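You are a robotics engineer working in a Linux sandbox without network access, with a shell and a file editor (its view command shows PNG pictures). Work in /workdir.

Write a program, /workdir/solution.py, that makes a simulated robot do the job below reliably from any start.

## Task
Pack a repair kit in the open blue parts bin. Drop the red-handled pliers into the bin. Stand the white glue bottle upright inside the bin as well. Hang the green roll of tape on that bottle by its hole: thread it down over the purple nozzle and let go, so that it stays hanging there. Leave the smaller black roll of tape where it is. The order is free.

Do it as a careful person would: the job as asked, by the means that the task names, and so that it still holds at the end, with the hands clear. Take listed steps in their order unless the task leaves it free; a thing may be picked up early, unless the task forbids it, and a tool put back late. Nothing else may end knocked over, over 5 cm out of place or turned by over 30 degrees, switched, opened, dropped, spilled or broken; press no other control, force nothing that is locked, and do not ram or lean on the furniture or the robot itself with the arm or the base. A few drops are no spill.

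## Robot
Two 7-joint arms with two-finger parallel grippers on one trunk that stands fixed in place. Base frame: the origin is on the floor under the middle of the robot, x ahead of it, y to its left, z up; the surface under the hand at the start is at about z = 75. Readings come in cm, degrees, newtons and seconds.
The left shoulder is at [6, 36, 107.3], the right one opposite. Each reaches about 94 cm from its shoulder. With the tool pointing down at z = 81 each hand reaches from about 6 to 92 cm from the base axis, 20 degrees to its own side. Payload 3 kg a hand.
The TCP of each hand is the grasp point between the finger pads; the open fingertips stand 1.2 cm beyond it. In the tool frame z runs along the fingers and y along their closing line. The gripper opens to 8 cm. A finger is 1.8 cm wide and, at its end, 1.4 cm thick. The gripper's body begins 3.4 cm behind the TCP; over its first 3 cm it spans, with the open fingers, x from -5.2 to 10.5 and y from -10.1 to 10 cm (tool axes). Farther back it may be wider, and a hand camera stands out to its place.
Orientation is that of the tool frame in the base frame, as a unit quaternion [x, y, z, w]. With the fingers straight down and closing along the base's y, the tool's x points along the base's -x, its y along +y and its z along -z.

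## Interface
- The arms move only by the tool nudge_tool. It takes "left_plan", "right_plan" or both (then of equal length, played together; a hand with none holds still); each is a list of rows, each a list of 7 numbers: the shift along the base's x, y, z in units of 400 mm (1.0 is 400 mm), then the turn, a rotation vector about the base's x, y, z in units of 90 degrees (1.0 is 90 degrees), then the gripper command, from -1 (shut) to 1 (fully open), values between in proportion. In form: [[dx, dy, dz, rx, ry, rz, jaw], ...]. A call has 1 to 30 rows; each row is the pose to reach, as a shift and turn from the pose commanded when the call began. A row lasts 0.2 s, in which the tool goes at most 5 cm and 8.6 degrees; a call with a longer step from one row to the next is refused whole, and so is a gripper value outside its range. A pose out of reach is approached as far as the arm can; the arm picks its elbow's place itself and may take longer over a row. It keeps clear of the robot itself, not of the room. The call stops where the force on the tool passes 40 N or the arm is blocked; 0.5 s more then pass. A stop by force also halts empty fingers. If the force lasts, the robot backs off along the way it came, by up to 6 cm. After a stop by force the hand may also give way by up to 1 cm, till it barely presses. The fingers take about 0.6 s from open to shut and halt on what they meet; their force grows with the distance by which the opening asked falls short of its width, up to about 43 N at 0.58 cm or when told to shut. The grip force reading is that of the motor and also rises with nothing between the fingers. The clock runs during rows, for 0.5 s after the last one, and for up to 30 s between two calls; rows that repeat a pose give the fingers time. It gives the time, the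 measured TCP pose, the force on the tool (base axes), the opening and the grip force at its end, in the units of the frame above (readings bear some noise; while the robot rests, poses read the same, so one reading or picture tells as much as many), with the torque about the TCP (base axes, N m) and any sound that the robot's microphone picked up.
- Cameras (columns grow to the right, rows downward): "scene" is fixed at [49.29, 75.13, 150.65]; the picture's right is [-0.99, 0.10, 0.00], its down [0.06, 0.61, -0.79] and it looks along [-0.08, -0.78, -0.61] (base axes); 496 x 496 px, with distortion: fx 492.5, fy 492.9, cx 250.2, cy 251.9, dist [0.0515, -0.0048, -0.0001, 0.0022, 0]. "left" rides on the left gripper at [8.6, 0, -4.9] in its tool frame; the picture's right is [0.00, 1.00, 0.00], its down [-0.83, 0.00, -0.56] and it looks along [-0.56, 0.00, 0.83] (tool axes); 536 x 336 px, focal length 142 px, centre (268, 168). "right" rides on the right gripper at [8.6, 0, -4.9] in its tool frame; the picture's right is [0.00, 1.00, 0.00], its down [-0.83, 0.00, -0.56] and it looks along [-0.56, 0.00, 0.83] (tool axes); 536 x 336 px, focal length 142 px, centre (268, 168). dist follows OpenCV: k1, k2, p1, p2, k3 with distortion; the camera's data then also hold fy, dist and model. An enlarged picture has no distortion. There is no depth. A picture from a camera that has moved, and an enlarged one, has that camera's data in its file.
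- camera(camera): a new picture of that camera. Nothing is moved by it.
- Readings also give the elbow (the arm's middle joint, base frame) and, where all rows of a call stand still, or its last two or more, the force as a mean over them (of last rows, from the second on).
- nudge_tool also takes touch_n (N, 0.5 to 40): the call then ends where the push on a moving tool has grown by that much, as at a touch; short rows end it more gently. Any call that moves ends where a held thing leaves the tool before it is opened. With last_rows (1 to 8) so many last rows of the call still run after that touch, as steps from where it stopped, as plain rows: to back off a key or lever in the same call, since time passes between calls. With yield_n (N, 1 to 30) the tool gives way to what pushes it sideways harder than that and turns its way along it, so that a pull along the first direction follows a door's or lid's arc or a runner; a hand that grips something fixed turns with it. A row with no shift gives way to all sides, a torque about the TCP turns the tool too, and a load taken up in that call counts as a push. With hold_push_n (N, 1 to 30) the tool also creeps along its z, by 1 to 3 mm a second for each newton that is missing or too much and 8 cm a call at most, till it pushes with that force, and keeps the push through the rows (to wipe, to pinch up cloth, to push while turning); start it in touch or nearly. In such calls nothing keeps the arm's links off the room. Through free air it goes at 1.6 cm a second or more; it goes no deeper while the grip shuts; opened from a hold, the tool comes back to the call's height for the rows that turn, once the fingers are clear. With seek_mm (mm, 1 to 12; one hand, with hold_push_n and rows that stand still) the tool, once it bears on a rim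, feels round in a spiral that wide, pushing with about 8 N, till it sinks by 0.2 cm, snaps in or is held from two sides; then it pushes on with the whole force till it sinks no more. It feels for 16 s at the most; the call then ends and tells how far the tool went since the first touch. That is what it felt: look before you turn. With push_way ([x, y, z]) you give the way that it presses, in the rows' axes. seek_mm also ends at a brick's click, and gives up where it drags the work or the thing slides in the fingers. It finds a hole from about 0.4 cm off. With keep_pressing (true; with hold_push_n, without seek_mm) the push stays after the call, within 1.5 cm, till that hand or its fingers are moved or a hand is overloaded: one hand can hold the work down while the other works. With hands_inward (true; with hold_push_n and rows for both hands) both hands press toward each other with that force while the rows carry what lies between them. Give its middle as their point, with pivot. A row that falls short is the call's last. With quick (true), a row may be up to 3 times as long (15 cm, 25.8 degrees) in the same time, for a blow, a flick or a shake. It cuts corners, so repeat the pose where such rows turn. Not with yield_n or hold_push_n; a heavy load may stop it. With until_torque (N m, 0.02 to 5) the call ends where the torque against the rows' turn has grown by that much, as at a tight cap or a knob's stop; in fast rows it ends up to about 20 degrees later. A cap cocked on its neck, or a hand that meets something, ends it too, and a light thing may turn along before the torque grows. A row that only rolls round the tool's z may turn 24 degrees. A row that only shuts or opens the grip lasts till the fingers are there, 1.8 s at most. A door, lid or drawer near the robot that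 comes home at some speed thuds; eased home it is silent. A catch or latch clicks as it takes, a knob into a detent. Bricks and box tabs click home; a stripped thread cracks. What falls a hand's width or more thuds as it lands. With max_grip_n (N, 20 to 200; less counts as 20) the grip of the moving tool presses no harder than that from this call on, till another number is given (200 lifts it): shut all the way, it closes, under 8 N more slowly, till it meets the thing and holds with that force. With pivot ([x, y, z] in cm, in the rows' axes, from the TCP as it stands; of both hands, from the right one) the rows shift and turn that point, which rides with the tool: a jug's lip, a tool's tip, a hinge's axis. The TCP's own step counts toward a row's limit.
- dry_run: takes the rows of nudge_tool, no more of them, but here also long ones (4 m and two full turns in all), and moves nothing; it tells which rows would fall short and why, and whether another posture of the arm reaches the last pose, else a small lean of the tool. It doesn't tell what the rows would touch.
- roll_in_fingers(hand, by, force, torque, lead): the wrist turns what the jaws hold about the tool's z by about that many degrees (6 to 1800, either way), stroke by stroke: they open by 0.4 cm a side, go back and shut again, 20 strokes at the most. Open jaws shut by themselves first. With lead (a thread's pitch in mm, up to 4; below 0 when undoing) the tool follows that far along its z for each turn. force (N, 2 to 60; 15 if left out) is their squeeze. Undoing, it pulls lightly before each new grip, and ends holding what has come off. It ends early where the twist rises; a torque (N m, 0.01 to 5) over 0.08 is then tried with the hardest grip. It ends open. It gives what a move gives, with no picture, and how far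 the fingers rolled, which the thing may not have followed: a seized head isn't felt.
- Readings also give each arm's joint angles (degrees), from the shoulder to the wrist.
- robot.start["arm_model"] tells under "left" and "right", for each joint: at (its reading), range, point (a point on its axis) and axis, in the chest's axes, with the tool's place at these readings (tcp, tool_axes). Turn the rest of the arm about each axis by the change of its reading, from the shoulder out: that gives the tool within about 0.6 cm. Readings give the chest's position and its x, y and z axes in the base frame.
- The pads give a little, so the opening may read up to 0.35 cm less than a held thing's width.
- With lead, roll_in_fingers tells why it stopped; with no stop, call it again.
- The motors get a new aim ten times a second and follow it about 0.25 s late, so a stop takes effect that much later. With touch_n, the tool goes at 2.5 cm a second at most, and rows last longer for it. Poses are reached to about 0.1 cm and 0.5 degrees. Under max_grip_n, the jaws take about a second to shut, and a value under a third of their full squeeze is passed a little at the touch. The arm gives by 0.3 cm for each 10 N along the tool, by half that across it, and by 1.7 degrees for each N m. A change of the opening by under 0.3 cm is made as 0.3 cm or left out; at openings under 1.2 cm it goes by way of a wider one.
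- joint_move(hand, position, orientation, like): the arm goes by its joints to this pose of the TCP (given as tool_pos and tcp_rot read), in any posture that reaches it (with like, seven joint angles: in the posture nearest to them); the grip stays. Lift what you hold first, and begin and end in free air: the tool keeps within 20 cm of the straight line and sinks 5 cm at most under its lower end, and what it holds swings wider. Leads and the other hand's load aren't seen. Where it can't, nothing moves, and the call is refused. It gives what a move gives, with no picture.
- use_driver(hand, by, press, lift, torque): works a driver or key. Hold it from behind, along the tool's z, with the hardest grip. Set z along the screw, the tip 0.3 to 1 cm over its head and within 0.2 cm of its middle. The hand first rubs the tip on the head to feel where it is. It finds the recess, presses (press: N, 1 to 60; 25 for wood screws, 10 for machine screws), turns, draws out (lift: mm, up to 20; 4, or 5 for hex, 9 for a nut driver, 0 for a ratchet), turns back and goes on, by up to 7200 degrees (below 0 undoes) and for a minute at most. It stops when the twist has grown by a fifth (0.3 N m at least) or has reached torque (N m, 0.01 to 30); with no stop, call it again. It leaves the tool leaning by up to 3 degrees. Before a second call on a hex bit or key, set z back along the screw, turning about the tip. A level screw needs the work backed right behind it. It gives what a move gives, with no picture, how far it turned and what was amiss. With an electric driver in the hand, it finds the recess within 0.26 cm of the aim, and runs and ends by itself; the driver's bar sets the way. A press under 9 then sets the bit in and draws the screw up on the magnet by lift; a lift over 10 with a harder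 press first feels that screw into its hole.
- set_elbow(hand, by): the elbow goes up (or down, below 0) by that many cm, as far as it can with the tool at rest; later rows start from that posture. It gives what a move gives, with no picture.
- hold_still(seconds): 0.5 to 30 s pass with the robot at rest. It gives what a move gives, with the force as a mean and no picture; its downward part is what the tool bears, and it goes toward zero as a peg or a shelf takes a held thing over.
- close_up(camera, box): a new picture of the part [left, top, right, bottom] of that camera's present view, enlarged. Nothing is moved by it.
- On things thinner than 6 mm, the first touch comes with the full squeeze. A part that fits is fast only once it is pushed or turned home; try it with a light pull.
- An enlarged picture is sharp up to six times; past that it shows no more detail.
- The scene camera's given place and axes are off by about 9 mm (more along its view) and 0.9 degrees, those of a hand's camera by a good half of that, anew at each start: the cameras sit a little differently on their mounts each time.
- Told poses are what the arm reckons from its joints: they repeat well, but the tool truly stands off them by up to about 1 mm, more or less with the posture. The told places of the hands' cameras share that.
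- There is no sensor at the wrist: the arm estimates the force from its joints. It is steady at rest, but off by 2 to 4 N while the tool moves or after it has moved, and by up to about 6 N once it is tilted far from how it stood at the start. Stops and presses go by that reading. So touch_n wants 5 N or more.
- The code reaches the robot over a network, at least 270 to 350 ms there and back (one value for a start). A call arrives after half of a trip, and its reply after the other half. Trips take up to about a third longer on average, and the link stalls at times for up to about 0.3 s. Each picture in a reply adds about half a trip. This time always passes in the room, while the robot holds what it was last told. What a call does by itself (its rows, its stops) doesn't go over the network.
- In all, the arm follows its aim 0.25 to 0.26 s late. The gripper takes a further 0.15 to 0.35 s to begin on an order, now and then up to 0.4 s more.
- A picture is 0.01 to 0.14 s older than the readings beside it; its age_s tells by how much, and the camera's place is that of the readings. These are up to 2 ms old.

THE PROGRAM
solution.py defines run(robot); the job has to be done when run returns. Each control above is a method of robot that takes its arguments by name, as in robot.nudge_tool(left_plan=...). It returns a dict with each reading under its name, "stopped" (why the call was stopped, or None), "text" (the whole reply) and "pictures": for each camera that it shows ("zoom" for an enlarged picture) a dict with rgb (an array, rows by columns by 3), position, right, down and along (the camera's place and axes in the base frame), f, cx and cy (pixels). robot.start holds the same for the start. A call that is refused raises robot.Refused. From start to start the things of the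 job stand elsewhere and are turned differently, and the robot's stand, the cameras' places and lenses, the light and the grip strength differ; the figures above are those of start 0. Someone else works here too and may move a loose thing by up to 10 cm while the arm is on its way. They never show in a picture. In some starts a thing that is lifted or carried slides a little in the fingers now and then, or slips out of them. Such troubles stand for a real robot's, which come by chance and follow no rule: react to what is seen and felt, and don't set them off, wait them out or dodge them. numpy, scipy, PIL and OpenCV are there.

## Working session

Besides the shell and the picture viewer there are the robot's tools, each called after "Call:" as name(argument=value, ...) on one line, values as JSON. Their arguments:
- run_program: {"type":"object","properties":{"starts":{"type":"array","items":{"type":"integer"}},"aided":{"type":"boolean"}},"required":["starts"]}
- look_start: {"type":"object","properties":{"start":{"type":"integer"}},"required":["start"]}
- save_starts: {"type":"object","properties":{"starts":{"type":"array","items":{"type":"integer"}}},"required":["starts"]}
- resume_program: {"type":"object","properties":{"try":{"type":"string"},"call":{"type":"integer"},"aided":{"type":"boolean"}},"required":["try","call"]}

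Start 0 reads:
time_s: 0.0
left_tool_pos: [33.23, 4.89, 113.63]
left_tcp_rot: [0.0, 1.0, 0.0, 0.0]
left_force: [0.0, 0.0, 0.0]
left_wrist_torque: [0.0, 0.0, 0.0]
left_gripper_width: 8.02
left_gripper_force: 0.1
left_joint angles: [41.6, -26.1, 6.2, 135.4, 2.9, 70.7, 46.3]
left_elbow: [0.49, 39.72, 139.27]
right_tool_pos: [47.03, -32.02, 115.8]
right_tcp_rot: [0.0, 1.0, 0.0, 0.0]
right_force: [0.0, 0.0, 0.0]
right_wrist_torque: [0.0, 0.0, 0.0]
right_gripper_width: 8.02
right_gripper_force: 0.0
right_joint angles: [0.0, -26.7, 4.7, 132.7, 2.2, 73.9, 3.6]
right_elbow: [-0.79, -35.31, 139.2]
chest position: [0.0, 0.0, 107.3]
chest axes: [[1.0, 0.0, 0.0], [0.0, 1.0, 0.0], [0.0, 0.0, 1.0]]
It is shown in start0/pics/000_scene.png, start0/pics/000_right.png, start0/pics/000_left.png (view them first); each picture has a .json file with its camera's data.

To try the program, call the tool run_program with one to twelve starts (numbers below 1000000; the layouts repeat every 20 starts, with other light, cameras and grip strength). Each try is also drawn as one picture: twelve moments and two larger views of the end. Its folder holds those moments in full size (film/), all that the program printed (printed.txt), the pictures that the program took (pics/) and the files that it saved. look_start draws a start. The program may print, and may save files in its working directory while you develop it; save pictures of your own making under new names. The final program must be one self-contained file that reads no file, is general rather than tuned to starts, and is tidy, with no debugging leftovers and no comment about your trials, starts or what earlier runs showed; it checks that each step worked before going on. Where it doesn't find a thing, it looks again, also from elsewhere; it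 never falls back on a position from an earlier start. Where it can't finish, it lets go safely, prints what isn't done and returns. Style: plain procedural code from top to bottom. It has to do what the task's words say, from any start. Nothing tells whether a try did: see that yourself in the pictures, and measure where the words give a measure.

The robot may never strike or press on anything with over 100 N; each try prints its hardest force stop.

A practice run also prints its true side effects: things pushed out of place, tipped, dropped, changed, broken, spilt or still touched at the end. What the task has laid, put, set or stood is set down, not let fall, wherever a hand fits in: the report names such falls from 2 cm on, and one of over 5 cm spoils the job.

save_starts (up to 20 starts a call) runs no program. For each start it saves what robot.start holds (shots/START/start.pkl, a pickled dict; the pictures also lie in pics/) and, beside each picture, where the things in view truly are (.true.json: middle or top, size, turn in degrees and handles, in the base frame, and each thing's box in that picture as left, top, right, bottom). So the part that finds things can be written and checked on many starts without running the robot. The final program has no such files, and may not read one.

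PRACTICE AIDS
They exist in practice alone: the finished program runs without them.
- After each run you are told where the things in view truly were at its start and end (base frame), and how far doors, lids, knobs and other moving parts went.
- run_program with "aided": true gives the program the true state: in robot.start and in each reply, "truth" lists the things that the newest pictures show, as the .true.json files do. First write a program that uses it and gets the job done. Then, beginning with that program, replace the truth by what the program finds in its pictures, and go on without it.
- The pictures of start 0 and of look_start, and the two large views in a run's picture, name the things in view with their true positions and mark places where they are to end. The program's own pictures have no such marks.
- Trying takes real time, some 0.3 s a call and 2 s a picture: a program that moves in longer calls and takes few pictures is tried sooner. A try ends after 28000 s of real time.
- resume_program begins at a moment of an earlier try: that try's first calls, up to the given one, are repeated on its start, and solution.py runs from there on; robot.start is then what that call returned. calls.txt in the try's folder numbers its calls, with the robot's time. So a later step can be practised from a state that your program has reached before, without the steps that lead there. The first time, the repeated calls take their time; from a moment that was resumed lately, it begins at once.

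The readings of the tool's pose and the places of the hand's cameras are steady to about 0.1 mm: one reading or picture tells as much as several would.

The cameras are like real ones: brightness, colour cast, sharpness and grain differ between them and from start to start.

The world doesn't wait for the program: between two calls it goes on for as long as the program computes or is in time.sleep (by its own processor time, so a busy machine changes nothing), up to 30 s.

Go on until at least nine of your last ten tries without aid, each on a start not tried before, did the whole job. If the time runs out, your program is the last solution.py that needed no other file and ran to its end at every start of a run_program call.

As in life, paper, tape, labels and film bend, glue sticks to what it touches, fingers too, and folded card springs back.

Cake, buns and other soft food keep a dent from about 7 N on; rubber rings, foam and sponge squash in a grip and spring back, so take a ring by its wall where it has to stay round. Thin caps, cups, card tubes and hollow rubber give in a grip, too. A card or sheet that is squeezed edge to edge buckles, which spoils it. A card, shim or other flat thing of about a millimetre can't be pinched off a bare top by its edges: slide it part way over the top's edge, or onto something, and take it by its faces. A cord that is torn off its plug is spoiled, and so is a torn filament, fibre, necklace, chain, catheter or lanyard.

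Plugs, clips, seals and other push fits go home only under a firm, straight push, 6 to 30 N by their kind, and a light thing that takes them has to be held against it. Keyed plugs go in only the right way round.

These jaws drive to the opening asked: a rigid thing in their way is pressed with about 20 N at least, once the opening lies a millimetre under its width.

```bash
cd /workdir; ls -laR . | head -50; cat start0/pics/*.json; nproc; free -g; python3 -V; pip list 2>/dev/null
```

```text
.:
total 16
drwxr-xr-x  4 agent agent 4096 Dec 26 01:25 .
drwxr-xr-x 22 root  root  4096 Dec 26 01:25 ..
drwxr-xr-x  2 agent agent 4096 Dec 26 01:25 pics
drwxr-xr-x  3 agent agent 4096 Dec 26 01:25 start0

./pics:
total 8
drwxr-xr-x 2 agent agent 4096 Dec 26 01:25 .
drwxr-xr-x 4 agent agent 4096 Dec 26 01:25 ..

./start0:
total 12
drwxr-xr-x 3 agent agent 4096 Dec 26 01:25 .
drwxr-xr-x 4 agent agent 4096 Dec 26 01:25 ..
drwxr-xr-x 2 agent agent 4096 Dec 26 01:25 pics

./start0/pics:
total 968
drwxr-xr-x 2 agent agent   4096 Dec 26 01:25 .
drwxr-xr-x 3 agent agent   4096 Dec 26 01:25 ..
-rw-r--r-- 1 agent agent    190 Jan  1  1970 000_left.json
-rw-r--r-- 1 agent agent 272886 Jan  1  1970 000_left.png
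-rw-r--r-- 1 agent agent    194 Jan  1  1970 000_right.json
-rw-r--r-- 1 agent agent 291625 Jan  1  1970 000_right.png
-rw-r--r-- 1 agent agent    273 Jan  1  1970 000_scene.json
-rw-r--r-- 1 agent agent 398346 Jan  1  1970 000_scene.png
{"position": [24.68, 4.99, 118.68], "right": [-0.0003, 1.0, -0.0001], "down": [0.8271, 0.0003, 0.5621], "along": [0.5621, 0.0, -0.8271], "f": 141.8, "cx": 268.0, "cy": 168.0, "age_s": 0.123}{"position": [38.39, -32.0, 120.61], "right": [0.0001, 1.0, -0.0003], "down": [0.8272, 0.0002, 0.5619], "along": [0.5619, -0.0003, -0.8272], "f": 141.8, "cx": 268.0, "cy": 168.0, "age_s": 0.124}{"position": [49.29, 75.13, 150.65], "right": [-0.9946, 0.104, 0.0], "down": [0.0639, 0.6114, -0.7887], "along": [-0.082, -0.7845, -0.6147], "f": 492.5, "cx": 250.2, "cy": 251.9, "fy": 492.9, "dist": [0.0515, -0.0048, -0.0001, 0.0022, 0], "model": "radial", "age_s": 0.117}2
               total        used        free      shared  buff/cache   available
Mem:               3           0           3           0           0           3
Swap:              0           0           0
Python 3.13.15
```

View /workdir/start0/pics/000_scene.png

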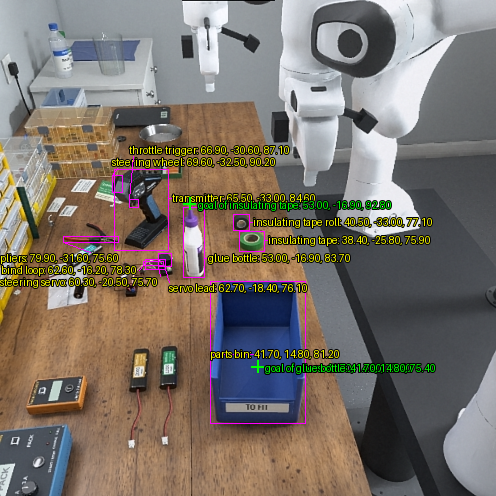

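View /workdir/start0/pics/000_right.png

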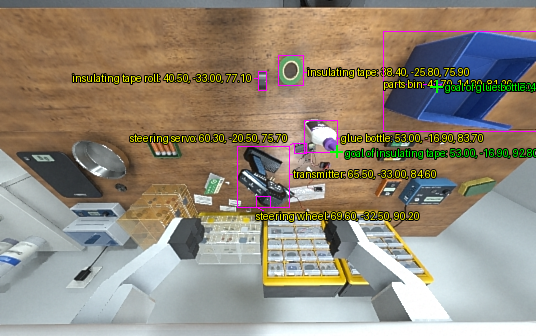

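View /workdir/start0/pics/000_left.png

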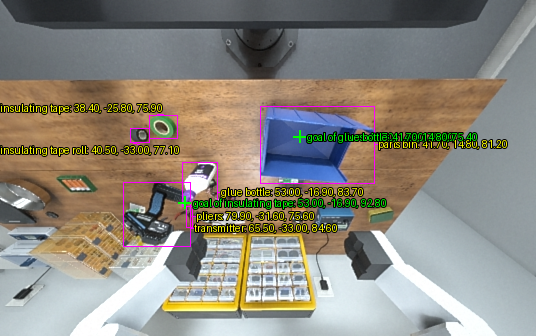

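Call:
save_starts(starts=[0,1,2,3,4,5,6,7,8,9,10,11,12,13,14,15,16,17,18,19])

```text
shots/0: start.pkl, pics/000_scene.true.json, pics/000_right.true.json, pics/000_left.true.json
shots/1: start.pkl, pics/000_scene.true.json, pics/000_right.true.json, pics/000_left.true.json
shots/2: start.pkl, pics/000_scene.true.json, pics/000_right.true.json, pics/000_left.true.json
shots/3: start.pkl, pics/000_scene.true.json, pics/000_right.true.json, pics/000_left.true.json
shots/4: start.pkl, pics/000_scene.true.json, pics/000_right.true.json, pics/000_left.true.json
shots/5: start.pkl, pics/000_scene.true.json, pics/000_right.true.json, pics/000_left.true.json
shots/6: start.pkl, pics/000_scene.true.json, pics/000_right.true.json, pics/000_left.true.json
shots/7: start.pkl, pics/000_scene.true.json, pics/000_right.true.json, pics/000_left.true.json
shots/8: start.pkl, pics/000_scene.true.json, pics/000_right.true.json, pics/000_left.true.json
shots/9: start.pkl, pics/000_scene.true.json, pics/000_right.true.json, pics/000_left.true.json
shots/10: start.pkl, pics/000_scene.true.json, pics/000_right.true.json, pics/000_left.true.json
shots/11: start.pkl, pics/000_scene.true.json, pics/000_right.true.json, pics/000_left.true.json
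shots/12: start.pkl, pics/000_scene.true.json, pics/000_right.true.json, pics/000_left.true.json
shots/13: start.pkl, pics/000_scene.true.json, pics/000_right.true.json, pics/000_left.true.json
shots/14: start.pkl, pics/000_scene.true.json, pics/000_right.true.json, pics/000_left.true.json
shots/15: start.pkl, pics/000_scene.true.json, pics/000_right.true.json, pics/000_left.true.json
shots/16: start.pkl, pics/000_scene.true.json, pics/000_right.true.json, pics/000_left.true.json
shots/17: start.pkl, pics/000_scene.true.json, pics/000_right.true.json, pics/000_left.true.json
shots/18: start.pkl, pics/000_scene.true.json, pics/000_right.true.json, pics/000_left.true.json
shots/19: start.pkl, pics/000_scene.true.json, pics/000_right.true.json, pics/000_left.true.json
```

```bash
cd /workdir; ls -R shots | head -40; cat shots/0/pics/*scene*.true.json; python3 -c "
import numpy, scipy, cv2, PIL; print(numpy.__version__, scipy.__version__, cv2.__version__, PIL.__version__)"; python3 -c "import matplotlib; print(matplotlib.__version__)"
```

```text
shots:
0
1
10
11
12
13
14
15
16
17
18
19
2
3
4
5
6
7
8
9

shots/0:
pics
start.pkl

shots/0/pics:
000_left.json
000_left.png
000_left.true.json
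000_right.json
000_right.png
000_right.true.json
000_scene.json
000_scene.png
000_scene.true.json

shots/1:
pics
start.pkl
{"time_s": 0.0, "things": [{"name": "pliers", "centre": [79.9, -31.6, 75.6], "size": [3.5, 14.3, 1.1], "yaw": -90.0, "tilt": 0, "foot_top_z": [75.0, 76.1], "box": [63, 236, 118, 242]}, {"name": "parts bin", "top": [41.7, 14.8, 75.4], "size": [13.6, 22.1], "yaw": 174.0}, {"name": "glue bottle", "centre": [53.0, -16.9, 83.7], "size": [6.6, 4.2, 17.5], "yaw": -92.0, "tilt": 0, "foot_top_z": [75.0, 92.5], "box": [183, 207, 204, 277]}, {"name": "insulating tape", "centre": [38.4, -25.8, 75.9], "size": [6.2, 6.2, 1.9], "yaw": -34.0, "tilt": 0, "foot_top_z": [75.0, 76.9], "box": [239, 231, 264, 251]}, {"name": "steering wheel", "centre": [69.6, -32.5, 90.2], "handles": [[69.7, -32.6, 90.2]], "moves": "turns", "axis": [-0.86, 0.52, 0.0], "pivot": [68.4, -31.8, 90.2], "now": -0.0, "shut_open": [0.0, 35.0], "box": [112, 175, 122, 192]}, {"name": "throttle trigger", "centre": [66.9, -30.6, 87.1], "handles": [[66.8, -30.8, 86.3]], "moves": "turns", "axis": [-0.86, 0.52, 0.0], "pivot": [66.7, -31.1, 88.5], "now": 0.0, "shut_open": [0.0, 22.0], "box": [129, 199, 138, 207]}, {"name": "transmitter", "centre": [65.5, -33.0, 84.6], "size": [15.3, 6.1, 19.2], "yaw": -121.0, "tilt": 0, "foot_top_z": [75.0, 94.2], "box": [114, 169, 168, 250]}, {"name": "parts bin", "centre": [41.7, 14.8, 81.2], "size": [15.0, 23.5, 12.5], "yaw": 174.0, "tilt": 0, "foot_top_z": [75.0, 87.5], "handles": [[43.0, 26.2, 81.5]], "box": [210, 281, 305, 423]}, {"name": "insulating tape roll", "centre": [40.5, -33.0, 77.1], "size": [1.8, 4.2, 4.2], "yaw": -90.0, "tilt": 0, "foot_top_z": [75.0, 79.2], "box": [233, 214, 249, 230]}, {"name": "bind loop", "centre": [62.6, -16.2, 78.3], "corners": [[64.8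, -15.8, 79.0], [64.5, -15.5, 79.0], [60.6, -16.4, 77.3], [60.6, -16.4, 77.3]], "top_z": 79.0, "box": [143, 261, 163, 265]}, {"name": "steering servo", "centre": [60.3, -20.5, 75.7], "size": [3.7, 2.4, 1.5], "yaw": -68.0, "tilt": 0, "foot_top_z": [75.0, 76.5], "box": [158, 253, 171, 266]}, {"name": "servo lead", "centre": [62.7, -18.4, 76.1], "corners": [[65.0, -19.1, 75.5], [60.9, -17.1, 77.3], [60.4, -18.6, 75.7], [65.0, -19.3, 75.3]], "top_z": 77.9, "box": [145, 259, 165, 269]}]}2.3.5 1.16.1 4.12.0 12.3.0Traceback (most recent call last):
  File "<string>", line 1, in <module>
    import matplotlib; print(matplotlib.__version__)
    ^^^^^^^^^^^^^^^^^
ModuleNotFoundError: No module named 'matplotlib'
```

```bash
cd /workdir; cat > show.py <<'E'
import json,pickle,glob
import numpy as np, cv2
for s in range(20):
    st=pickle.load(open(f'shots/{s}/start.pkl','rb'))
    T={}
    for c in ['scene','left','right']:
        for t in json.load(open(f'shots/{s}/pics/000_{c}.true.json'))['things']:
            if 'size' in t and 'centre' in t:
                T.setdefault(t['name'],dict(t,cams=[]))['cams'].append(c[0])
    print(s, st['left_tool_pos'],st['right_tool_pos'],st['pictures']['scene']['position'], st['chest position'])
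    for n,t in T.items(): print('   ',n,t['centre'],t['size'],t['yaw'],t['tilt'],t['cams'])
print(st.keys()); print(st['text']); print(st['arm_model']); print({k:v for k,v in st['pictures']['scene'].items() if k!='rgb'})
E
python3 show.py
python3 - <<'E'
import cv2,numpy as np
for k in range(0,20,4):
    ims=[cv2.resize(cv2.imread(f'/workdir/shots/{s}/pics/000_scene.png'),None,fx=1.5,fy=1.5,interpolation=cv2.INTER_CUBIC) for s in range(k,k+4)]
    cv2.imwrite(f'/tmp/m{k}.png',np.vstack([np.hstack(ims[:2]),np.hstack(ims[2:])]))
E
```

```text
0 [33.23, 4.89, 113.63] [47.03, -32.02, 115.8] [ 49.29  75.13 150.65] [0.0, 0.0, 107.3]
    pliers [79.9, -31.6, 75.6] [3.5, 14.3, 1.1] -90.0 0 ['s', 'l', 'r']
    glue bottle [53.0, -16.9, 83.7] [6.6, 4.2, 17.5] -92.0 0 ['s', 'l', 'r']
    insulating tape [38.4, -25.8, 75.9] [6.2, 6.2, 1.9] -34.0 0 ['s', 'l', 'r']
    transmitter [65.5, -33.0, 84.6] [15.3, 6.1, 19.2] -121.0 0 ['s', 'l', 'r']
    parts bin [41.7, 14.8, 81.2] [15.0, 23.5, 12.5] 174.0 0 ['s', 'l', 'r']
    insulating tape roll [40.5, -33.0, 77.1] [1.8, 4.2, 4.2] -90.0 0 ['s', 'l', 'r']
    steering servo [60.3, -20.5, 75.7] [3.7, 2.4, 1.5] -68.0 0 ['s', 'l', 'r']
1 [33.36, 4.12, 115.36] [60.24, -34.09, 119.45] [105.06  35.87 155.19] [-0.02, 0.0, 107.3]
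    pliers [79.9, -21.6, 75.6] [3.5, 14.3, 1.1] -90.0 0 ['s', 'l', 'r']
    glue bottle [43.4, -11.2, 83.7] [6.6, 4.2, 17.5] -155.0 0 ['s', 'l', 'r']
    insulating tape [34.2, -29.2, 75.9] [6.2, 6.2, 1.9] 67.0 0 ['s', 'l', 'r']
    transmitter [65.5, -23.1, 84.6] [15.3, 6.1, 19.2] -121.0 0 ['s', 'l', 'r']
    parts bin [36.7, 8.6, 81.2] [15.0, 23.5, 12.5] -136.0 0 ['s', 'l', 'r']
2 [57.4, 11.8, 118.21] [53.27, -37.76, 109.95] [103.58  34.96 158.07] [-0.01, 0.01, 107.3]
    pliers [79.9, -26.6, 75.6] [3.5, 14.3, 1.1] -90.0 0 ['s', 'l', 'r']
    glue bottle [44.5, -20.4, 83.7] [6.6, 4.2, 17.5] 162.0 0 ['s', 'l', 'r']
    insulating tape [30.8, -35.0, 75.9] [6.2, 6.2, 1.9] -57.0 0 ['s', 'l', 'r']
    transmitter [65.5, -28.0, 84.6] [15.3, 6.1, 19.2] -121.0 0 ['s', 'l', 'r']
    insulating tape roll [40.5, -55.5, 77.1] [1.8, 4.2, 4.2] -90.0 0 ['s', 'l', 'r']
    fresh cell [60.0, -59.1, 75.9] [1.4, 5.0, 1.4] -90.0 0 ['s', 's', 's', 'l', 'l', 'l', 'r', 'r', 'r']
    steering servo [60.3, -15.5, 75.7] [3.7, 2.4, 1.5] -68.0 0 ['s', 'l', 'r']
    cell tray [60.0, -62.0, 75.9] [9.0, 7.0, 1.8] -90.0 0 ['s', 'l', 'r']
    green label pack [58.5, 18.0, 75.8] [9.2, 3.2, 1.7] -90.0 0 ['s', 'l', 'r']
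3 [59.99, 29.49, 112.82] [46.26, -22.51, 109.92] [  9.12  76.72 155.79] [-0.01, 0.01, 107.3]
    pliers [79.9, -26.6, 75.6] [3.5, 14.3, 1.1] -90.0 0 ['s', 'l', 'r']
    glue bottle [52.6, -5.9, 83.7] [6.6, 4.2, 17.5] -170.0 0 ['s', 'l', 'r']
    insulating tape [51.0, -15.3, 75.9] [6.2, 6.2, 1.9] 20.0 0 ['s', 'l', 'r']
    transmitter [65.5, -28.0, 84.6] [15.3, 6.1, 19.2] -121.0 0 ['s', 'l', 'r']
    insulating tape roll [40.5, -30.0, 77.1] [1.8, 4.2, 4.2] -90.0 0 ['s', 'l', 'r']
    steering servo [60.3, -15.5, 75.7] [3.7, 2.4, 1.5] -68.0 0 ['s', 'l', 'r']
    green pack plug [58.8, 33.0, 75.3] [0.8, 0.5, 1.3] 4.0 90 ['s', 'l', 'r']
    gold pack plug [64.3, 33.0, 75.3] [0.8, 0.5, 1.3] 4.0 90 ['s', 'l', 'r']
    receiver [59.1, -11.7, 75.7] [2.3, 4.5, 1.5] -78.0 0 ['s', 'l', 'r']
    green label pack [58.5, 18.0, 75.8] [9.2, 3.2, 1.7] -90.0 0 ['s', 'l', 'r']
4 [55.16, 22.77, 119.38] [54.3, -19.41, 108.96] [ 21.68  68.31 160.81] [0.01, -0.01, 107.3]
    pliers [79.9, -21.6, 75.6] [3.5, 14.3, 1.1] -90.0 0 ['s', 'l', 'r']
    glue bottle [43.9, -3.4, 83.7] [6.6, 4.2, 17.5] 9.0 0 ['s', 'l', 'r']
    insulating tape [32.0, -13.8, 75.9] [6.2, 6.2, 1.9] -148.0 0 ['s', 'l', 'r']
    transmitter [65.5, -23.1, 84.6] [15.3, 6.1, 19.2] -121.0 0 ['s', 'l', 'r']
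    steering servo [60.3, -10.6, 75.7] [3.7, 2.4, 1.5] -68.0 0 ['s', 'l', 'r']
    bind plug [60.8, -6.4, 76.7] [0.2, 0.8, 1.2] -78.0 0 ['s', 'l', 'r']
    insulating tape roll [40.5, -29.5, 77.1] [1.8, 4.2, 4.2] -90.0 0 ['s', 'l', 'r']
    receiver [59.1, -6.7, 75.7] [2.3, 4.5, 1.5] -78.0 0 ['s', 'l', 'r']
    switch box [65.8, -6.9, 75.4] [1.5, 0.8, 0.9] -74.0 0 ['s', 'l', 'r']
    spare bind plug [69.9, -10.5, 75.1] [0.2, 0.8, 1.2] 158.0 90 ['s', 'l', 'r']
5 [58.68, 10.3, 118.45] [49.34, -40.39, 119.04] [ 79.34 -94.85 192.57] [0.0, -0.01, 107.29]
    pliers [74.9, -26.6, 75.6] [3.5, 14.3, 1.1] -90.0 0 ['s', 'l', 'r']
    glue bottle [47.1, -30.3, 83.7] [6.6, 4.2, 17.5] -109.0 0 ['s', 'l', 'r']
    insulating tape [47.1, -41.3, 75.9] [6.2, 6.2, 1.9] 52.0 0 ['s', 'l', 'r']
    transmitter [60.5, -28.0, 84.6] [15.3, 6.1, 19.2] -121.0 0 ['s', 'l', 'r']
    34 mm spur gear [92.0, 10.2, 97.7] [3.4, 3.4, 0.8] -89.0 0 ['s', 'l', 'r']
    micro servo [92.1, 15.9, 97.9] [3.2, 2.6, 1.2] -91.0 0 ['s', 's', 'l', 'l', 'r', 'r']
    36 mm spur gear [92.1, 4.2, 93.5] [3.6, 3.6, 0.8] -89.0 0 ['s', 'l', 'r']
6 [53.81, 9.53, 112.34] [44.63, -36.56, 116.34] [ 54.97  96.65 160.35] [-0.0, 0.0, 107.29]
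    pliers [74.9, -21.6, 75.6] [3.5, 14.3, 1.1] -90.0 0 ['s', 'l', 'r']
    glue bottle [45.9, -18.9, 83.7] [6.6, 4.2, 17.5] 123.0 0 ['s', 'l', 'r']
    insulating tape [41.1, -33.1, 75.9] [6.2, 6.2, 1.9] 33.0 0 ['s', 'l', 'r']
    transmitter [60.5, -23.0, 84.6] [15.3, 6.1, 19.2] -121.0 0 ['s', 'l', 'r']
    parts bin [36.9, 5.6, 81.2] [15.0, 23.5, 12.5] 173.0 0 ['s', 'l', 'r']
    green label pack [53.5, 23.0, 75.8] [9.2, 3.2, 1.7] -90.0 0 ['s', 'l', 'r']
    bind plug [55.8, -6.3, 76.7] [0.2, 0.8, 1.2] -78.0 0 ['s', 'l', 'r']
    speed controller [62.5, -0.4, 75.6] [3.4, 2.4, 1.2] -93.0 0 ['s', 'l', 'r']
    gold label pack [59.0, 23.0, 75.8] [9.2, 3.2, 1.7] -90.0 0 ['s', 'l', 'r']
7 [40.9, 3.54, 109.01] [46.47, -33.97, 110.67] [ 91.64  47.5  162.73] [0.01, -0.01, 107.29]
    pliers [79.9, -31.6, 75.6] [3.5, 14.3, 1.1] -90.0 0 ['s', 'l', 'r']
    glue bottle [52.7, -31.5, 83.7] [6.6, 4.2, 17.5] -65.0 0 ['s', 'l', 'r']
    insulating tape [49.7, -42.8, 75.9] [6.2, 6.2, 1.9] 125.0 0 ['s', 'l', 'r']
    transmitter [65.5, -33.0, 84.6] [15.3, 6.1, 19.2] -121.0 0 ['s', 'l', 'r']
    parts bin [41.8, 15.2, 81.2] [15.0, 23.5, 12.5] 139.0 0 ['s', 'l', 'r']
    insulating tape roll [40.5, -47.5, 77.1] [1.8, 4.2, 4.2] -90.0 0 ['s', 'l', 'r']
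    green label pack [58.5, 13.0, 75.8] [9.2, 3.2, 1.7] -90.0 0 ['s', 'l', 'r']
    steering servo [60.3, -20.5, 75.7] [3.7, 2.4, 1.5] -68.0 0 ['s', 'l', 'r']
    receiver [59.1, -16.7, 75.7] [2.3, 4.5, 1.5] -78.0 0 ['s', 'l', 'r']
    gold label pack [64.0, 13.0, 75.8] [9.2, 3.2, 1.7] -90.0 0 ['s', 'l', 'r']
    speed controller [67.5, -10.4, 75.6] [3.4, 2.4, 1.2] -93.0 0 ['s', 'l', 'r']
8 [55.19, 11.38, 113.59] [55.13, -27.44, 115.84] [ 82.72  71.11 149.5 ] [-0.01, 0.01, 107.29]
    pliers [84.9, -21.6, 75.6] [3.5, 14.3, 1.1] -90.0 0 ['s', 'l', 'r']
    glue bottle [42.3, -8.6, 83.7] [6.6, 4.2, 17.5] 179.0 0 ['s', 'l', 'r']
    insulating tape [50.9, -20.6, 75.9] [6.2, 6.2, 1.9] 18.0 0 ['s', 'l', 'r']
    transmitter [70.5, -23.0, 84.6] [15.3, 6.1, 19.2] -121.0 0 ['s', 'l', 'r']
    parts bin [43.5, 13.5, 81.2] [15.0, 23.5, 12.5] -25.0 0 ['s', 'l', 'r']
    green label pack [63.5, 23.0, 75.8] [9.2, 3.2, 1.7] -90.0 0 ['s', 'l', 'r']
    gold label pack [69.0, 23.0, 75.8] [9.2, 3.2, 1.7] -90.0 0 ['s', 'l', 'r']
    insulating tape roll [39.0, -34.0, 77.1] [1.8, 4.2, 4.2] -90.0 0 ['s', 'l', 'r']
    receiver [64.1, -6.7, 75.7] [2.3, 4.5, 1.5] -78.0 0 ['s', 'l', 'r']
    speed controller [72.5, -0.4, 75.6] [3.4, 2.4, 1.2] -93.0 0 ['s', 'l', 'r']
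9 [40.77, 4.81, 109.09] [37.77, -34.76, 118.85] [ 82.73  57.38 158.09] [0.01, 0.01, 107.3]
    pliers [79.9, -31.6, 75.6] [3.5, 14.3, 1.1] -90.0 0 ['s', 'l', 'r']
    glue bottle [42.8, -15.6, 83.7] [6.6, 4.2, 17.5] 21.0 0 ['s', 'l', 'r']
    insulating tape [33.6, -35.6, 75.9] [6.2, 6.2, 1.9] 109.0 0 ['s', 'l', 'r']
    parts bin [40.9, 13.7, 81.2] [15.0, 23.5, 12.5] 22.0 0 ['s', 'l', 'r']
    green label pack [58.5, 13.0, 75.8] [9.2, 3.2, 1.7] -90.0 0 ['s', 'l', 'r']
    gold label pack [64.0, 13.0, 75.8] [9.2, 3.2, 1.7] -90.0 0 ['s', 'l', 'r']
    transmitter [65.5, -33.1, 84.6] [15.3, 6.1, 19.2] -121.0 0 ['s', 'l', 'r']
    receiver [59.1, -16.7, 75.7] [2.3, 4.5, 1.5] -78.0 0 ['s', 'l', 'r']
    green pack plug [58.8, 28.0, 75.3] [0.8, 0.5, 1.3] 4.0 90 ['s', 'l', 'r']
10 [48.43, -2.21, 109.5] [42.88, -44.31, 112.96] [ 99.18 -14.8  170.43] [0.02, 0.01, 107.3]
    pliers [74.9, -31.6, 75.6] [3.5, 14.3, 1.1] -90.0 0 ['s', 'l', 'r']
    glue bottle [31.3, -25.6, 83.7] [6.6, 4.2, 17.5] 70.0 0 ['s', 'l', 'r']
    insulating tape [45.4, -29.6, 75.9] [6.2, 6.2, 1.9] 51.0 0 ['s', 'l', 'r']
    parts bin [37.6, 4.8, 81.2] [15.0, 23.5, 12.5] -98.0 0 ['s', 'l', 'r']
    transmitter [60.5, -33.0, 84.6] [15.3, 6.1, 19.2] -121.0 0 ['s', 'l', 'r']
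    green label pack [53.5, 13.0, 75.8] [9.2, 3.2, 1.7] -90.0 0 ['s', 'l', 'r']
11 [59.4, 29.03, 110.67] [55.41, -27.7, 113.64] [104.64  87.72 189.3 ] [-0.01, 0.01, 107.3]
    pliers [79.9, -26.6, 75.6] [3.5, 14.3, 1.1] -90.0 0 ['s', 'l', 'r']
    glue bottle [50.7, -1.2, 83.7] [6.6, 4.2, 17.5] -141.0 0 ['s', 'l', 'r']
    insulating tape [40.4, -23.0, 75.9] [6.2, 6.2, 1.9] -81.0 0 ['s', 'l', 'r']
    transmitter [65.5, -28.1, 84.6] [15.3, 6.1, 19.2] -121.0 0 ['s', 'l', 'r']
    green pack plug [58.8, 33.0, 75.3] [0.8, 0.5, 1.3] 4.0 90 ['s', 'l', 'r']
    parts bin [42.9, 30.1, 81.2] [15.0, 23.5, 12.5] 171.0 0 ['s', 'l', 'r']
    gold pack plug [64.3, 33.0, 75.3] [0.8, 0.5, 1.3] 4.0 90 ['s', 'l', 'r']
    green label pack [58.5, 18.0, 75.8] [9.2, 3.2, 1.7] -90.0 0 ['s', 'l', 'r']
    gold label pack [64.0, 18.0, 75.8] [9.2, 3.2, 1.7] -90.0 0 ['s', 'l', 'r']
12 [63.28, 16.73, 108.93] [48.08, -27.15, 112.36] [ 30.99  72.19 154.33] [-0.01, 0.02, 107.29]
    pliers [79.9, -26.6, 75.6] [3.5, 14.3, 1.1] -90.0 0 ['s', 'l', 'r']
    glue bottle [51.4, -10.2, 83.7] [6.6, 4.2, 17.5] -87.0 0 ['s', 'l', 'r']
    insulating tape [43.7, -20.4, 75.9] [6.2, 6.2, 1.9] 71.0 0 ['s', 'l', 'r']
    transmitter [65.5, -28.0, 84.6] [15.3, 6.1, 19.2] -121.0 0 ['s', 'l', 'r']
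    gold label pack [64.0, 18.0, 75.8] [9.2, 3.2, 1.7] -90.0 0 ['s', 'l', 'r']
    green label pack [58.5, 18.0, 75.8] [9.2, 3.2, 1.7] -90.0 0 ['s', 'l', 'r']
    shock absorber [96.5, 22.8, 98.0] [2.9, 1.3, 1.3] 5.0 0 ['s', 's', 'l', 'l', 'r', 'r']
    micro servo [97.1, 15.9, 97.9] [3.2, 2.6, 1.2] -91.0 0 ['s', 'l', 'r']
    34 mm spur gear [97.0, 10.2, 97.7] [3.4, 3.4, 0.8] -89.0 0 ['s', 'l', 'r']
13 [64.99, 17.94, 110.67] [42.47, -31.46, 109.94] [ 51.67 -95.17 189.28] [-0.0, 0.01, 107.31]
    pliers [84.9, -21.6, 75.6] [3.5, 14.3, 1.1] -90.0 0 ['s', 'l', 'r']
    glue bottle [34.9, -22.3, 83.7] [6.6, 4.2, 17.5] 50.0 0 ['s', 'l', 'r']
    insulating tape [48.6, -23.9, 75.9] [6.2, 6.2, 1.9] 116.0 0 ['s', 'l', 'r']
    insulating tape roll [45.5, -42.8, 77.1] [1.8, 4.2, 4.2] -90.0 0 ['s', 'l', 'r']
    green label pack [63.5, 23.0, 75.8] [9.2, 3.2, 1.7] -90.0 0 ['s', 'l', 'r']
    gold label pack [69.0, 23.0, 75.8] [9.2, 3.2, 1.7] -90.0 0 ['s', 'l', 'r']
    transmitter [70.5, -23.1, 84.6] [15.3, 6.1, 19.2] -121.0 0 ['s', 'l', 'r']
    parts bin [44.1, 11.8, 81.2] [15.0, 23.5, 12.5] 113.0 0 ['s', 'l', 'r']
14 [51.63, 29.59, 109.83] [55.53, -22.49, 118.2] [105.59 -40.19 164.22] [0.01, -0.0, 107.29]
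    pliers [84.9, -21.6, 75.6] [3.5, 14.3, 1.1] -90.0 0 ['s', 'l', 'r']
    glue bottle [56.7, 1.4, 83.7] [6.6, 4.2, 17.5] 19.0 0 ['s', 'l', 'r']
    insulating tape [54.3, -15.4, 75.9] [6.2, 6.2, 1.9] -38.0 0 ['s', 'l', 'r']
    parts bin [46.1, 20.9, 81.2] [15.0, 23.5, 12.5] 82.0 0 ['s', 'l', 'r']
    transmitter [70.5, -23.1, 84.6] [15.3, 6.1, 19.2] -121.0 0 ['s', 'l', 'r']
    green label pack [63.5, 23.0, 75.8] [9.2, 3.2, 1.7] -90.0 0 ['s', 'l', 'r']
    gold label pack [69.0, 23.0, 75.8] [9.2, 3.2, 1.7] -90.0 0 ['s', 'l', 'r']
15 [54.54, -1.58, 112.52] [38.95, -35.01, 118.44] [ 72.58  62.1  151.64] [-0.0, 0.01, 107.3]
    pliers [84.9, -31.6, 75.6] [3.5, 14.3, 1.1] -90.0 0 ['s', 'l', 'r']
    glue bottle [51.4, -40.5, 83.7] [6.6, 4.2, 17.5] 120.0 0 ['s', 'l', 'r']
    insulating tape [36.4, -42.1, 75.9] [6.2, 6.2, 1.9] -139.0 0 ['s', 'l', 'r']
    parts bin [47.0, 8.4, 81.2] [15.0, 23.5, 12.5] -41.0 0 ['s', 'l', 'r']
    green label pack [63.5, 13.0, 75.8] [9.2, 3.2, 1.7] -90.0 0 ['s', 'l', 'r']
    receiver [64.1, -16.7, 75.7] [2.3, 4.5, 1.5] -78.0 0 ['s', 'l', 'r']
    speed controller [72.5, -10.4, 75.6] [3.4, 2.4, 1.2] -93.0 0 ['s', 'l', 'r']
    gold label pack [69.0, 13.0, 75.8] [9.2, 3.2, 1.7] -90.0 0 ['s', 'l', 'r']
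    steering servo [65.3, -20.5, 75.7] [3.7, 2.4, 1.5] -68.0 0 ['s', 'l', 'r']
16 [40.52, 6.68, 109.51] [43.52, -42.85, 113.18] [109.95 -50.44 160.49] [-0.0, -0.01, 107.3]
    pliers [84.9, -31.6, 75.6] [3.5, 14.3, 1.1] -90.0 0 ['s', 'l', 'r']
    glue bottle [42.2, -21.3, 83.7] [6.6, 4.2, 17.5] -62.0 0 ['s', 'l', 'r']
    insulating tape [45.2, -32.2, 75.9] [6.2, 6.2, 1.9] 83.0 0 ['s', 'l', 'r']
    parts bin [46.2, 4.5, 81.2] [15.0, 23.5, 12.5] -166.0 0 ['s', 'l', 'r']
    insulating tape roll [34.8, -44.0, 77.1] [1.8, 4.2, 4.2] -90.0 0 ['s', 'l', 'r']
    transmitter [70.5, -33.0, 84.6] [15.3, 6.1, 19.2] -121.0 0 ['s', 'l', 'r']
    green label pack [63.5, 13.0, 75.8] [9.2, 3.2, 1.7] -90.0 0 ['s', 'l', 'r']
    gold label pack [69.0, 13.0, 75.8] [9.2, 3.2, 1.7] -90.0 0 ['s', 'l', 'r']
17 [51.98, -0.34, 116.57] [41.15, -39.34, 115.57] [ 38.22  56.9  143.37] [0.02, -0.01, 107.3]
    pliers [79.9, -21.6, 75.6] [3.5, 14.3, 1.1] -90.0 0 ['s', 'l', 'r']
    glue bottle [49.0, -26.0, 83.7] [6.6, 4.2, 17.5] -76.0 0 ['s', 'l', 'r']
    insulating tape [33.2, -36.7, 75.9] [6.2, 6.2, 1.9] -3.0 0 ['s', 'l', 'r']
    parts bin [44.6, -3.0, 81.2] [15.0, 23.5, 12.5] 165.0 0 ['s', 'l', 'r']
    insulating tape roll [40.5, -45.4, 77.1] [1.8, 4.2, 4.2] -90.0 0 ['s', 'l', 'r']
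    transmitter [65.5, -23.1, 84.6] [15.3, 6.1, 19.2] -121.0 0 ['s', 'l', 'r']
    bind plug [60.8, -6.4, 76.7] [0.2, 0.8, 1.2] -78.0 0 ['s', 'l', 'r']
    receiver [59.1, -6.7, 75.7] [2.3, 4.5, 1.5] -78.0 0 ['s', 'l', 'r']
    steering servo [60.3, -10.6, 75.7] [3.7, 2.4, 1.5] -68.0 0 ['s', 'l', 'r']
18 [66.69, 11.32, 109.57] [44.68, -40.66, 113.12] [ 97.7  -59.48 160.42] [-0.0, -0.01, 107.3]
    pliers [84.9, -21.6, 75.6] [3.5, 14.3, 1.1] -90.0 0 ['s', 'l', 'r']
    glue bottle [38.2, -18.1, 83.7] [6.6, 4.2, 17.5] -5.0 0 ['s', 'l', 'r']
    insulating tape [38.9, -26.5, 75.9] [6.2, 6.2, 1.9] -18.0 0 ['s', 'l', 'r']
    gold label pack [69.0, 23.0, 75.8] [9.2, 3.2, 1.7] -90.0 0 ['s', 'l', 'r']
    green label pack [63.5, 23.0, 75.8] [9.2, 3.2, 1.7] -90.0 0 ['s', 'l', 'r']
    parts bin [50.6, 1.7, 81.2] [15.0, 23.5, 12.5] -171.0 0 ['s', 'l', 'r']
    insulating tape roll [45.5, -45.0, 77.1] [1.8, 4.2, 4.2] -90.0 0 ['s', 'l', 'r']
    speed controller [72.5, -0.4, 75.6] [3.4, 2.4, 1.2] -93.0 0 ['s', 'l', 'r']
19 [65.88, 16.97, 111.35] [54.11, -34.63, 114.36] [ 72.34  68.68 154.32] [0.01, -0.01, 107.29]
    pliers [84.9, -31.6, 75.6] [3.5, 14.3, 1.1] -90.0 0 ['s', 'l', 'r']
    glue bottle [35.8, -11.0, 83.7] [6.6, 4.2, 17.5] -81.0 0 ['s', 'l', 'r']
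    insulating tape [46.4, -26.0, 75.9] [6.2, 6.2, 1.9] 87.0 0 ['s', 'l', 'r']
    transmitter [70.5, -33.0, 84.6] [15.3, 6.1, 19.2] -121.0 0 ['s', 'l', 'r']
    green label pack [63.5, 13.0, 75.8] [9.2, 3.2, 1.7] -90.0 0 ['s', 'l', 'r']
    gold label pack [69.0, 13.0, 75.8] [9.2, 3.2, 1.7] -90.0 0 ['s', 'l', 'r']
    parts bin [48.0, 8.5, 81.2] [15.0, 23.5, 12.5] 11.0 0 ['s', 'l', 'r']
    green pack plug [63.8, 28.0, 75.3] [0.8, 0.5, 1.3] 4.0 90 ['s', 'l', 'r']
    gold pack plug [69.3, 28.0, 75.3] [0.8, 0.5, 1.3] 4.0 90 ['s', 'l', 'r']
    insulating tape roll [45.5, -33.1, 77.1] [1.8, 4.2, 4.2] -90.0 0 ['s', 'l', 'r']
dict_keys(['stopped', 'text', 'time_s', 'left_tool_pos', 'left_tcp_rot', 'left_force', 'left_wrist_torque', 'left_gripper_width', 'left_gripper_force', 'left_joint angles', 'left_elbow', 'right_tool_pos', 'right_tcp_rot', 'right_force', 'right_wrist_torque', 'right_gripper_width', 'right_gripper_force', 'right_joint angles', 'right_elbow', 'chest position', 'chest axes', 'pictures', 'arm_model'])
time_s: 0.0
left_tool_pos: [65.88, 16.97, 111.35]
left_tcp_rot: [0.001, 1.0, 0.0, 0.0]
left_force: [0.0, 0.0, 0.0]
left_wrist_torque: [0.0, 0.0, 0.0]
left_gripper_width: 7.99
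left_gripper_force: 0.1
left_joint angles: [13.6, 12.7, 4.4, 95.7, -1.0, 71.6, 18.2]
left_elbow: [20.41, 31.81, 136.3]
right_tool_pos: [54.11, -34.63, 114.36]
right_tcp_rot: [0.0, 1.0, 0.0, 0.0]
right_force: [0.0, 0.0, 0.0]
right_wrist_torque: [0.0, 0.0, 0.0]
right_gripper_width: 7.99
right_gripper_force: 0.0
right_joint angles: [2.1, -14.0, -0.5, 123.3, -0.1, 70.7, 1.7]
right_elbow: [6.41, -36.09, 140.0]
chest position: [0.01, -0.01, 107.29]
chest axes: [[1.0, 0.0, 0.0], [0.0, 1.0, 0.0], [0.0, 0.0, 1.0]]
{'left': {'at': [13.64, 12.7, 4.44, 95.73, -1.02, 71.59, 18.19], 'range': [[-164.0, 164.0], [-99.0, 99.0], [-164.0, 164.0], [6.0, 174.0], [-164.0, 164.0], [-33.0, 179.0], [-209.0, 119.0]], 'point': [[6.0, 36.0, 0.0], [6.0, 36.0, 0.0], [12.75, 34.36, 30.83], [20.4, 31.85, 29.02], [57.51, 19.73, 24.74], [57.51, 19.73, 24.74], [65.87, 16.97, 14.04]], 'axis': [[0.0, 0.0, -1.0], [0.2359, 0.9718, 0.0], [-0.2136, 0.0518, -0.9756], [0.3085, 0.9511, -0.017], [-0.901, 0.2979, 0.3154], [0.3139, 0.9494, -0.0001], [-0.0004, 0.0002, 1.0]], 'slides': [False, False, False, False, False, False, False], 'tcp': [65.87, 16.97, 4.04], 'tool_axes': [[-1.0, 0.0018, -0.0004], [0.0018, 1.0, -0.0002], [0.0004, -0.0002, -1.0]]}, 'right': {'at': [2.12, -14.0, -0.45, 123.26, -0.11, 70.72, 1.67], 'range': [[-164.0, 164.0], [-99.0, 99.0], [-164.0, 164.0], [6.0, 174.0], [-164.0, 164.0], [-33.0, 179.0], [-209.0, 119.0]], 'point': [[6.0, -36.0, 0.0], [6.0, -36.0, 0.0], [-1.64, -36.28, 30.66], [6.36, -36.05, 32.66], [45.32, -34.9, 27.78], [45.32, -34.9, 27.78], [54.12, -34.64, 17.08]], 'axis': [[0.0, 0.0, 1.0], [-0.037, 0.9993, 0.0], [-0.2418, -0.0089, 0.9703], [-0.0293, 0.9996, 0.0019], [0.9436, 0.0283, -0.3299], [-0.0299, 0.9996, 0.0001], [0.0003, 0.0001, -1.0]], 'slides': [False, False, False, False,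 False, False, False], 'tcp': [54.12, -34.64, 7.08], 'tool_axes': [[-1.0, -0.0008, -0.0003], [-0.0008, 1.0, 0.0001], [0.0003, 0.0001, -1.0]]}}
{'position': array([ 72.34,  68.68, 154.32]), 'right': array([-0.958 ,  0.2867,  0.    ]), 'down': array([ 0.1791,  0.5985, -0.7808]), 'along': array([-0.2239, -0.7481, -0.6247]), 'f': 472.7, 'cx': 250.2, 'cy': 251.9, 'fy': 473.2, 'dist': array([ 0.0515, -0.0048, -0.0001,  0.0022,  0.    ]), 'model': 'radial', 'age_s': 0.082}
```

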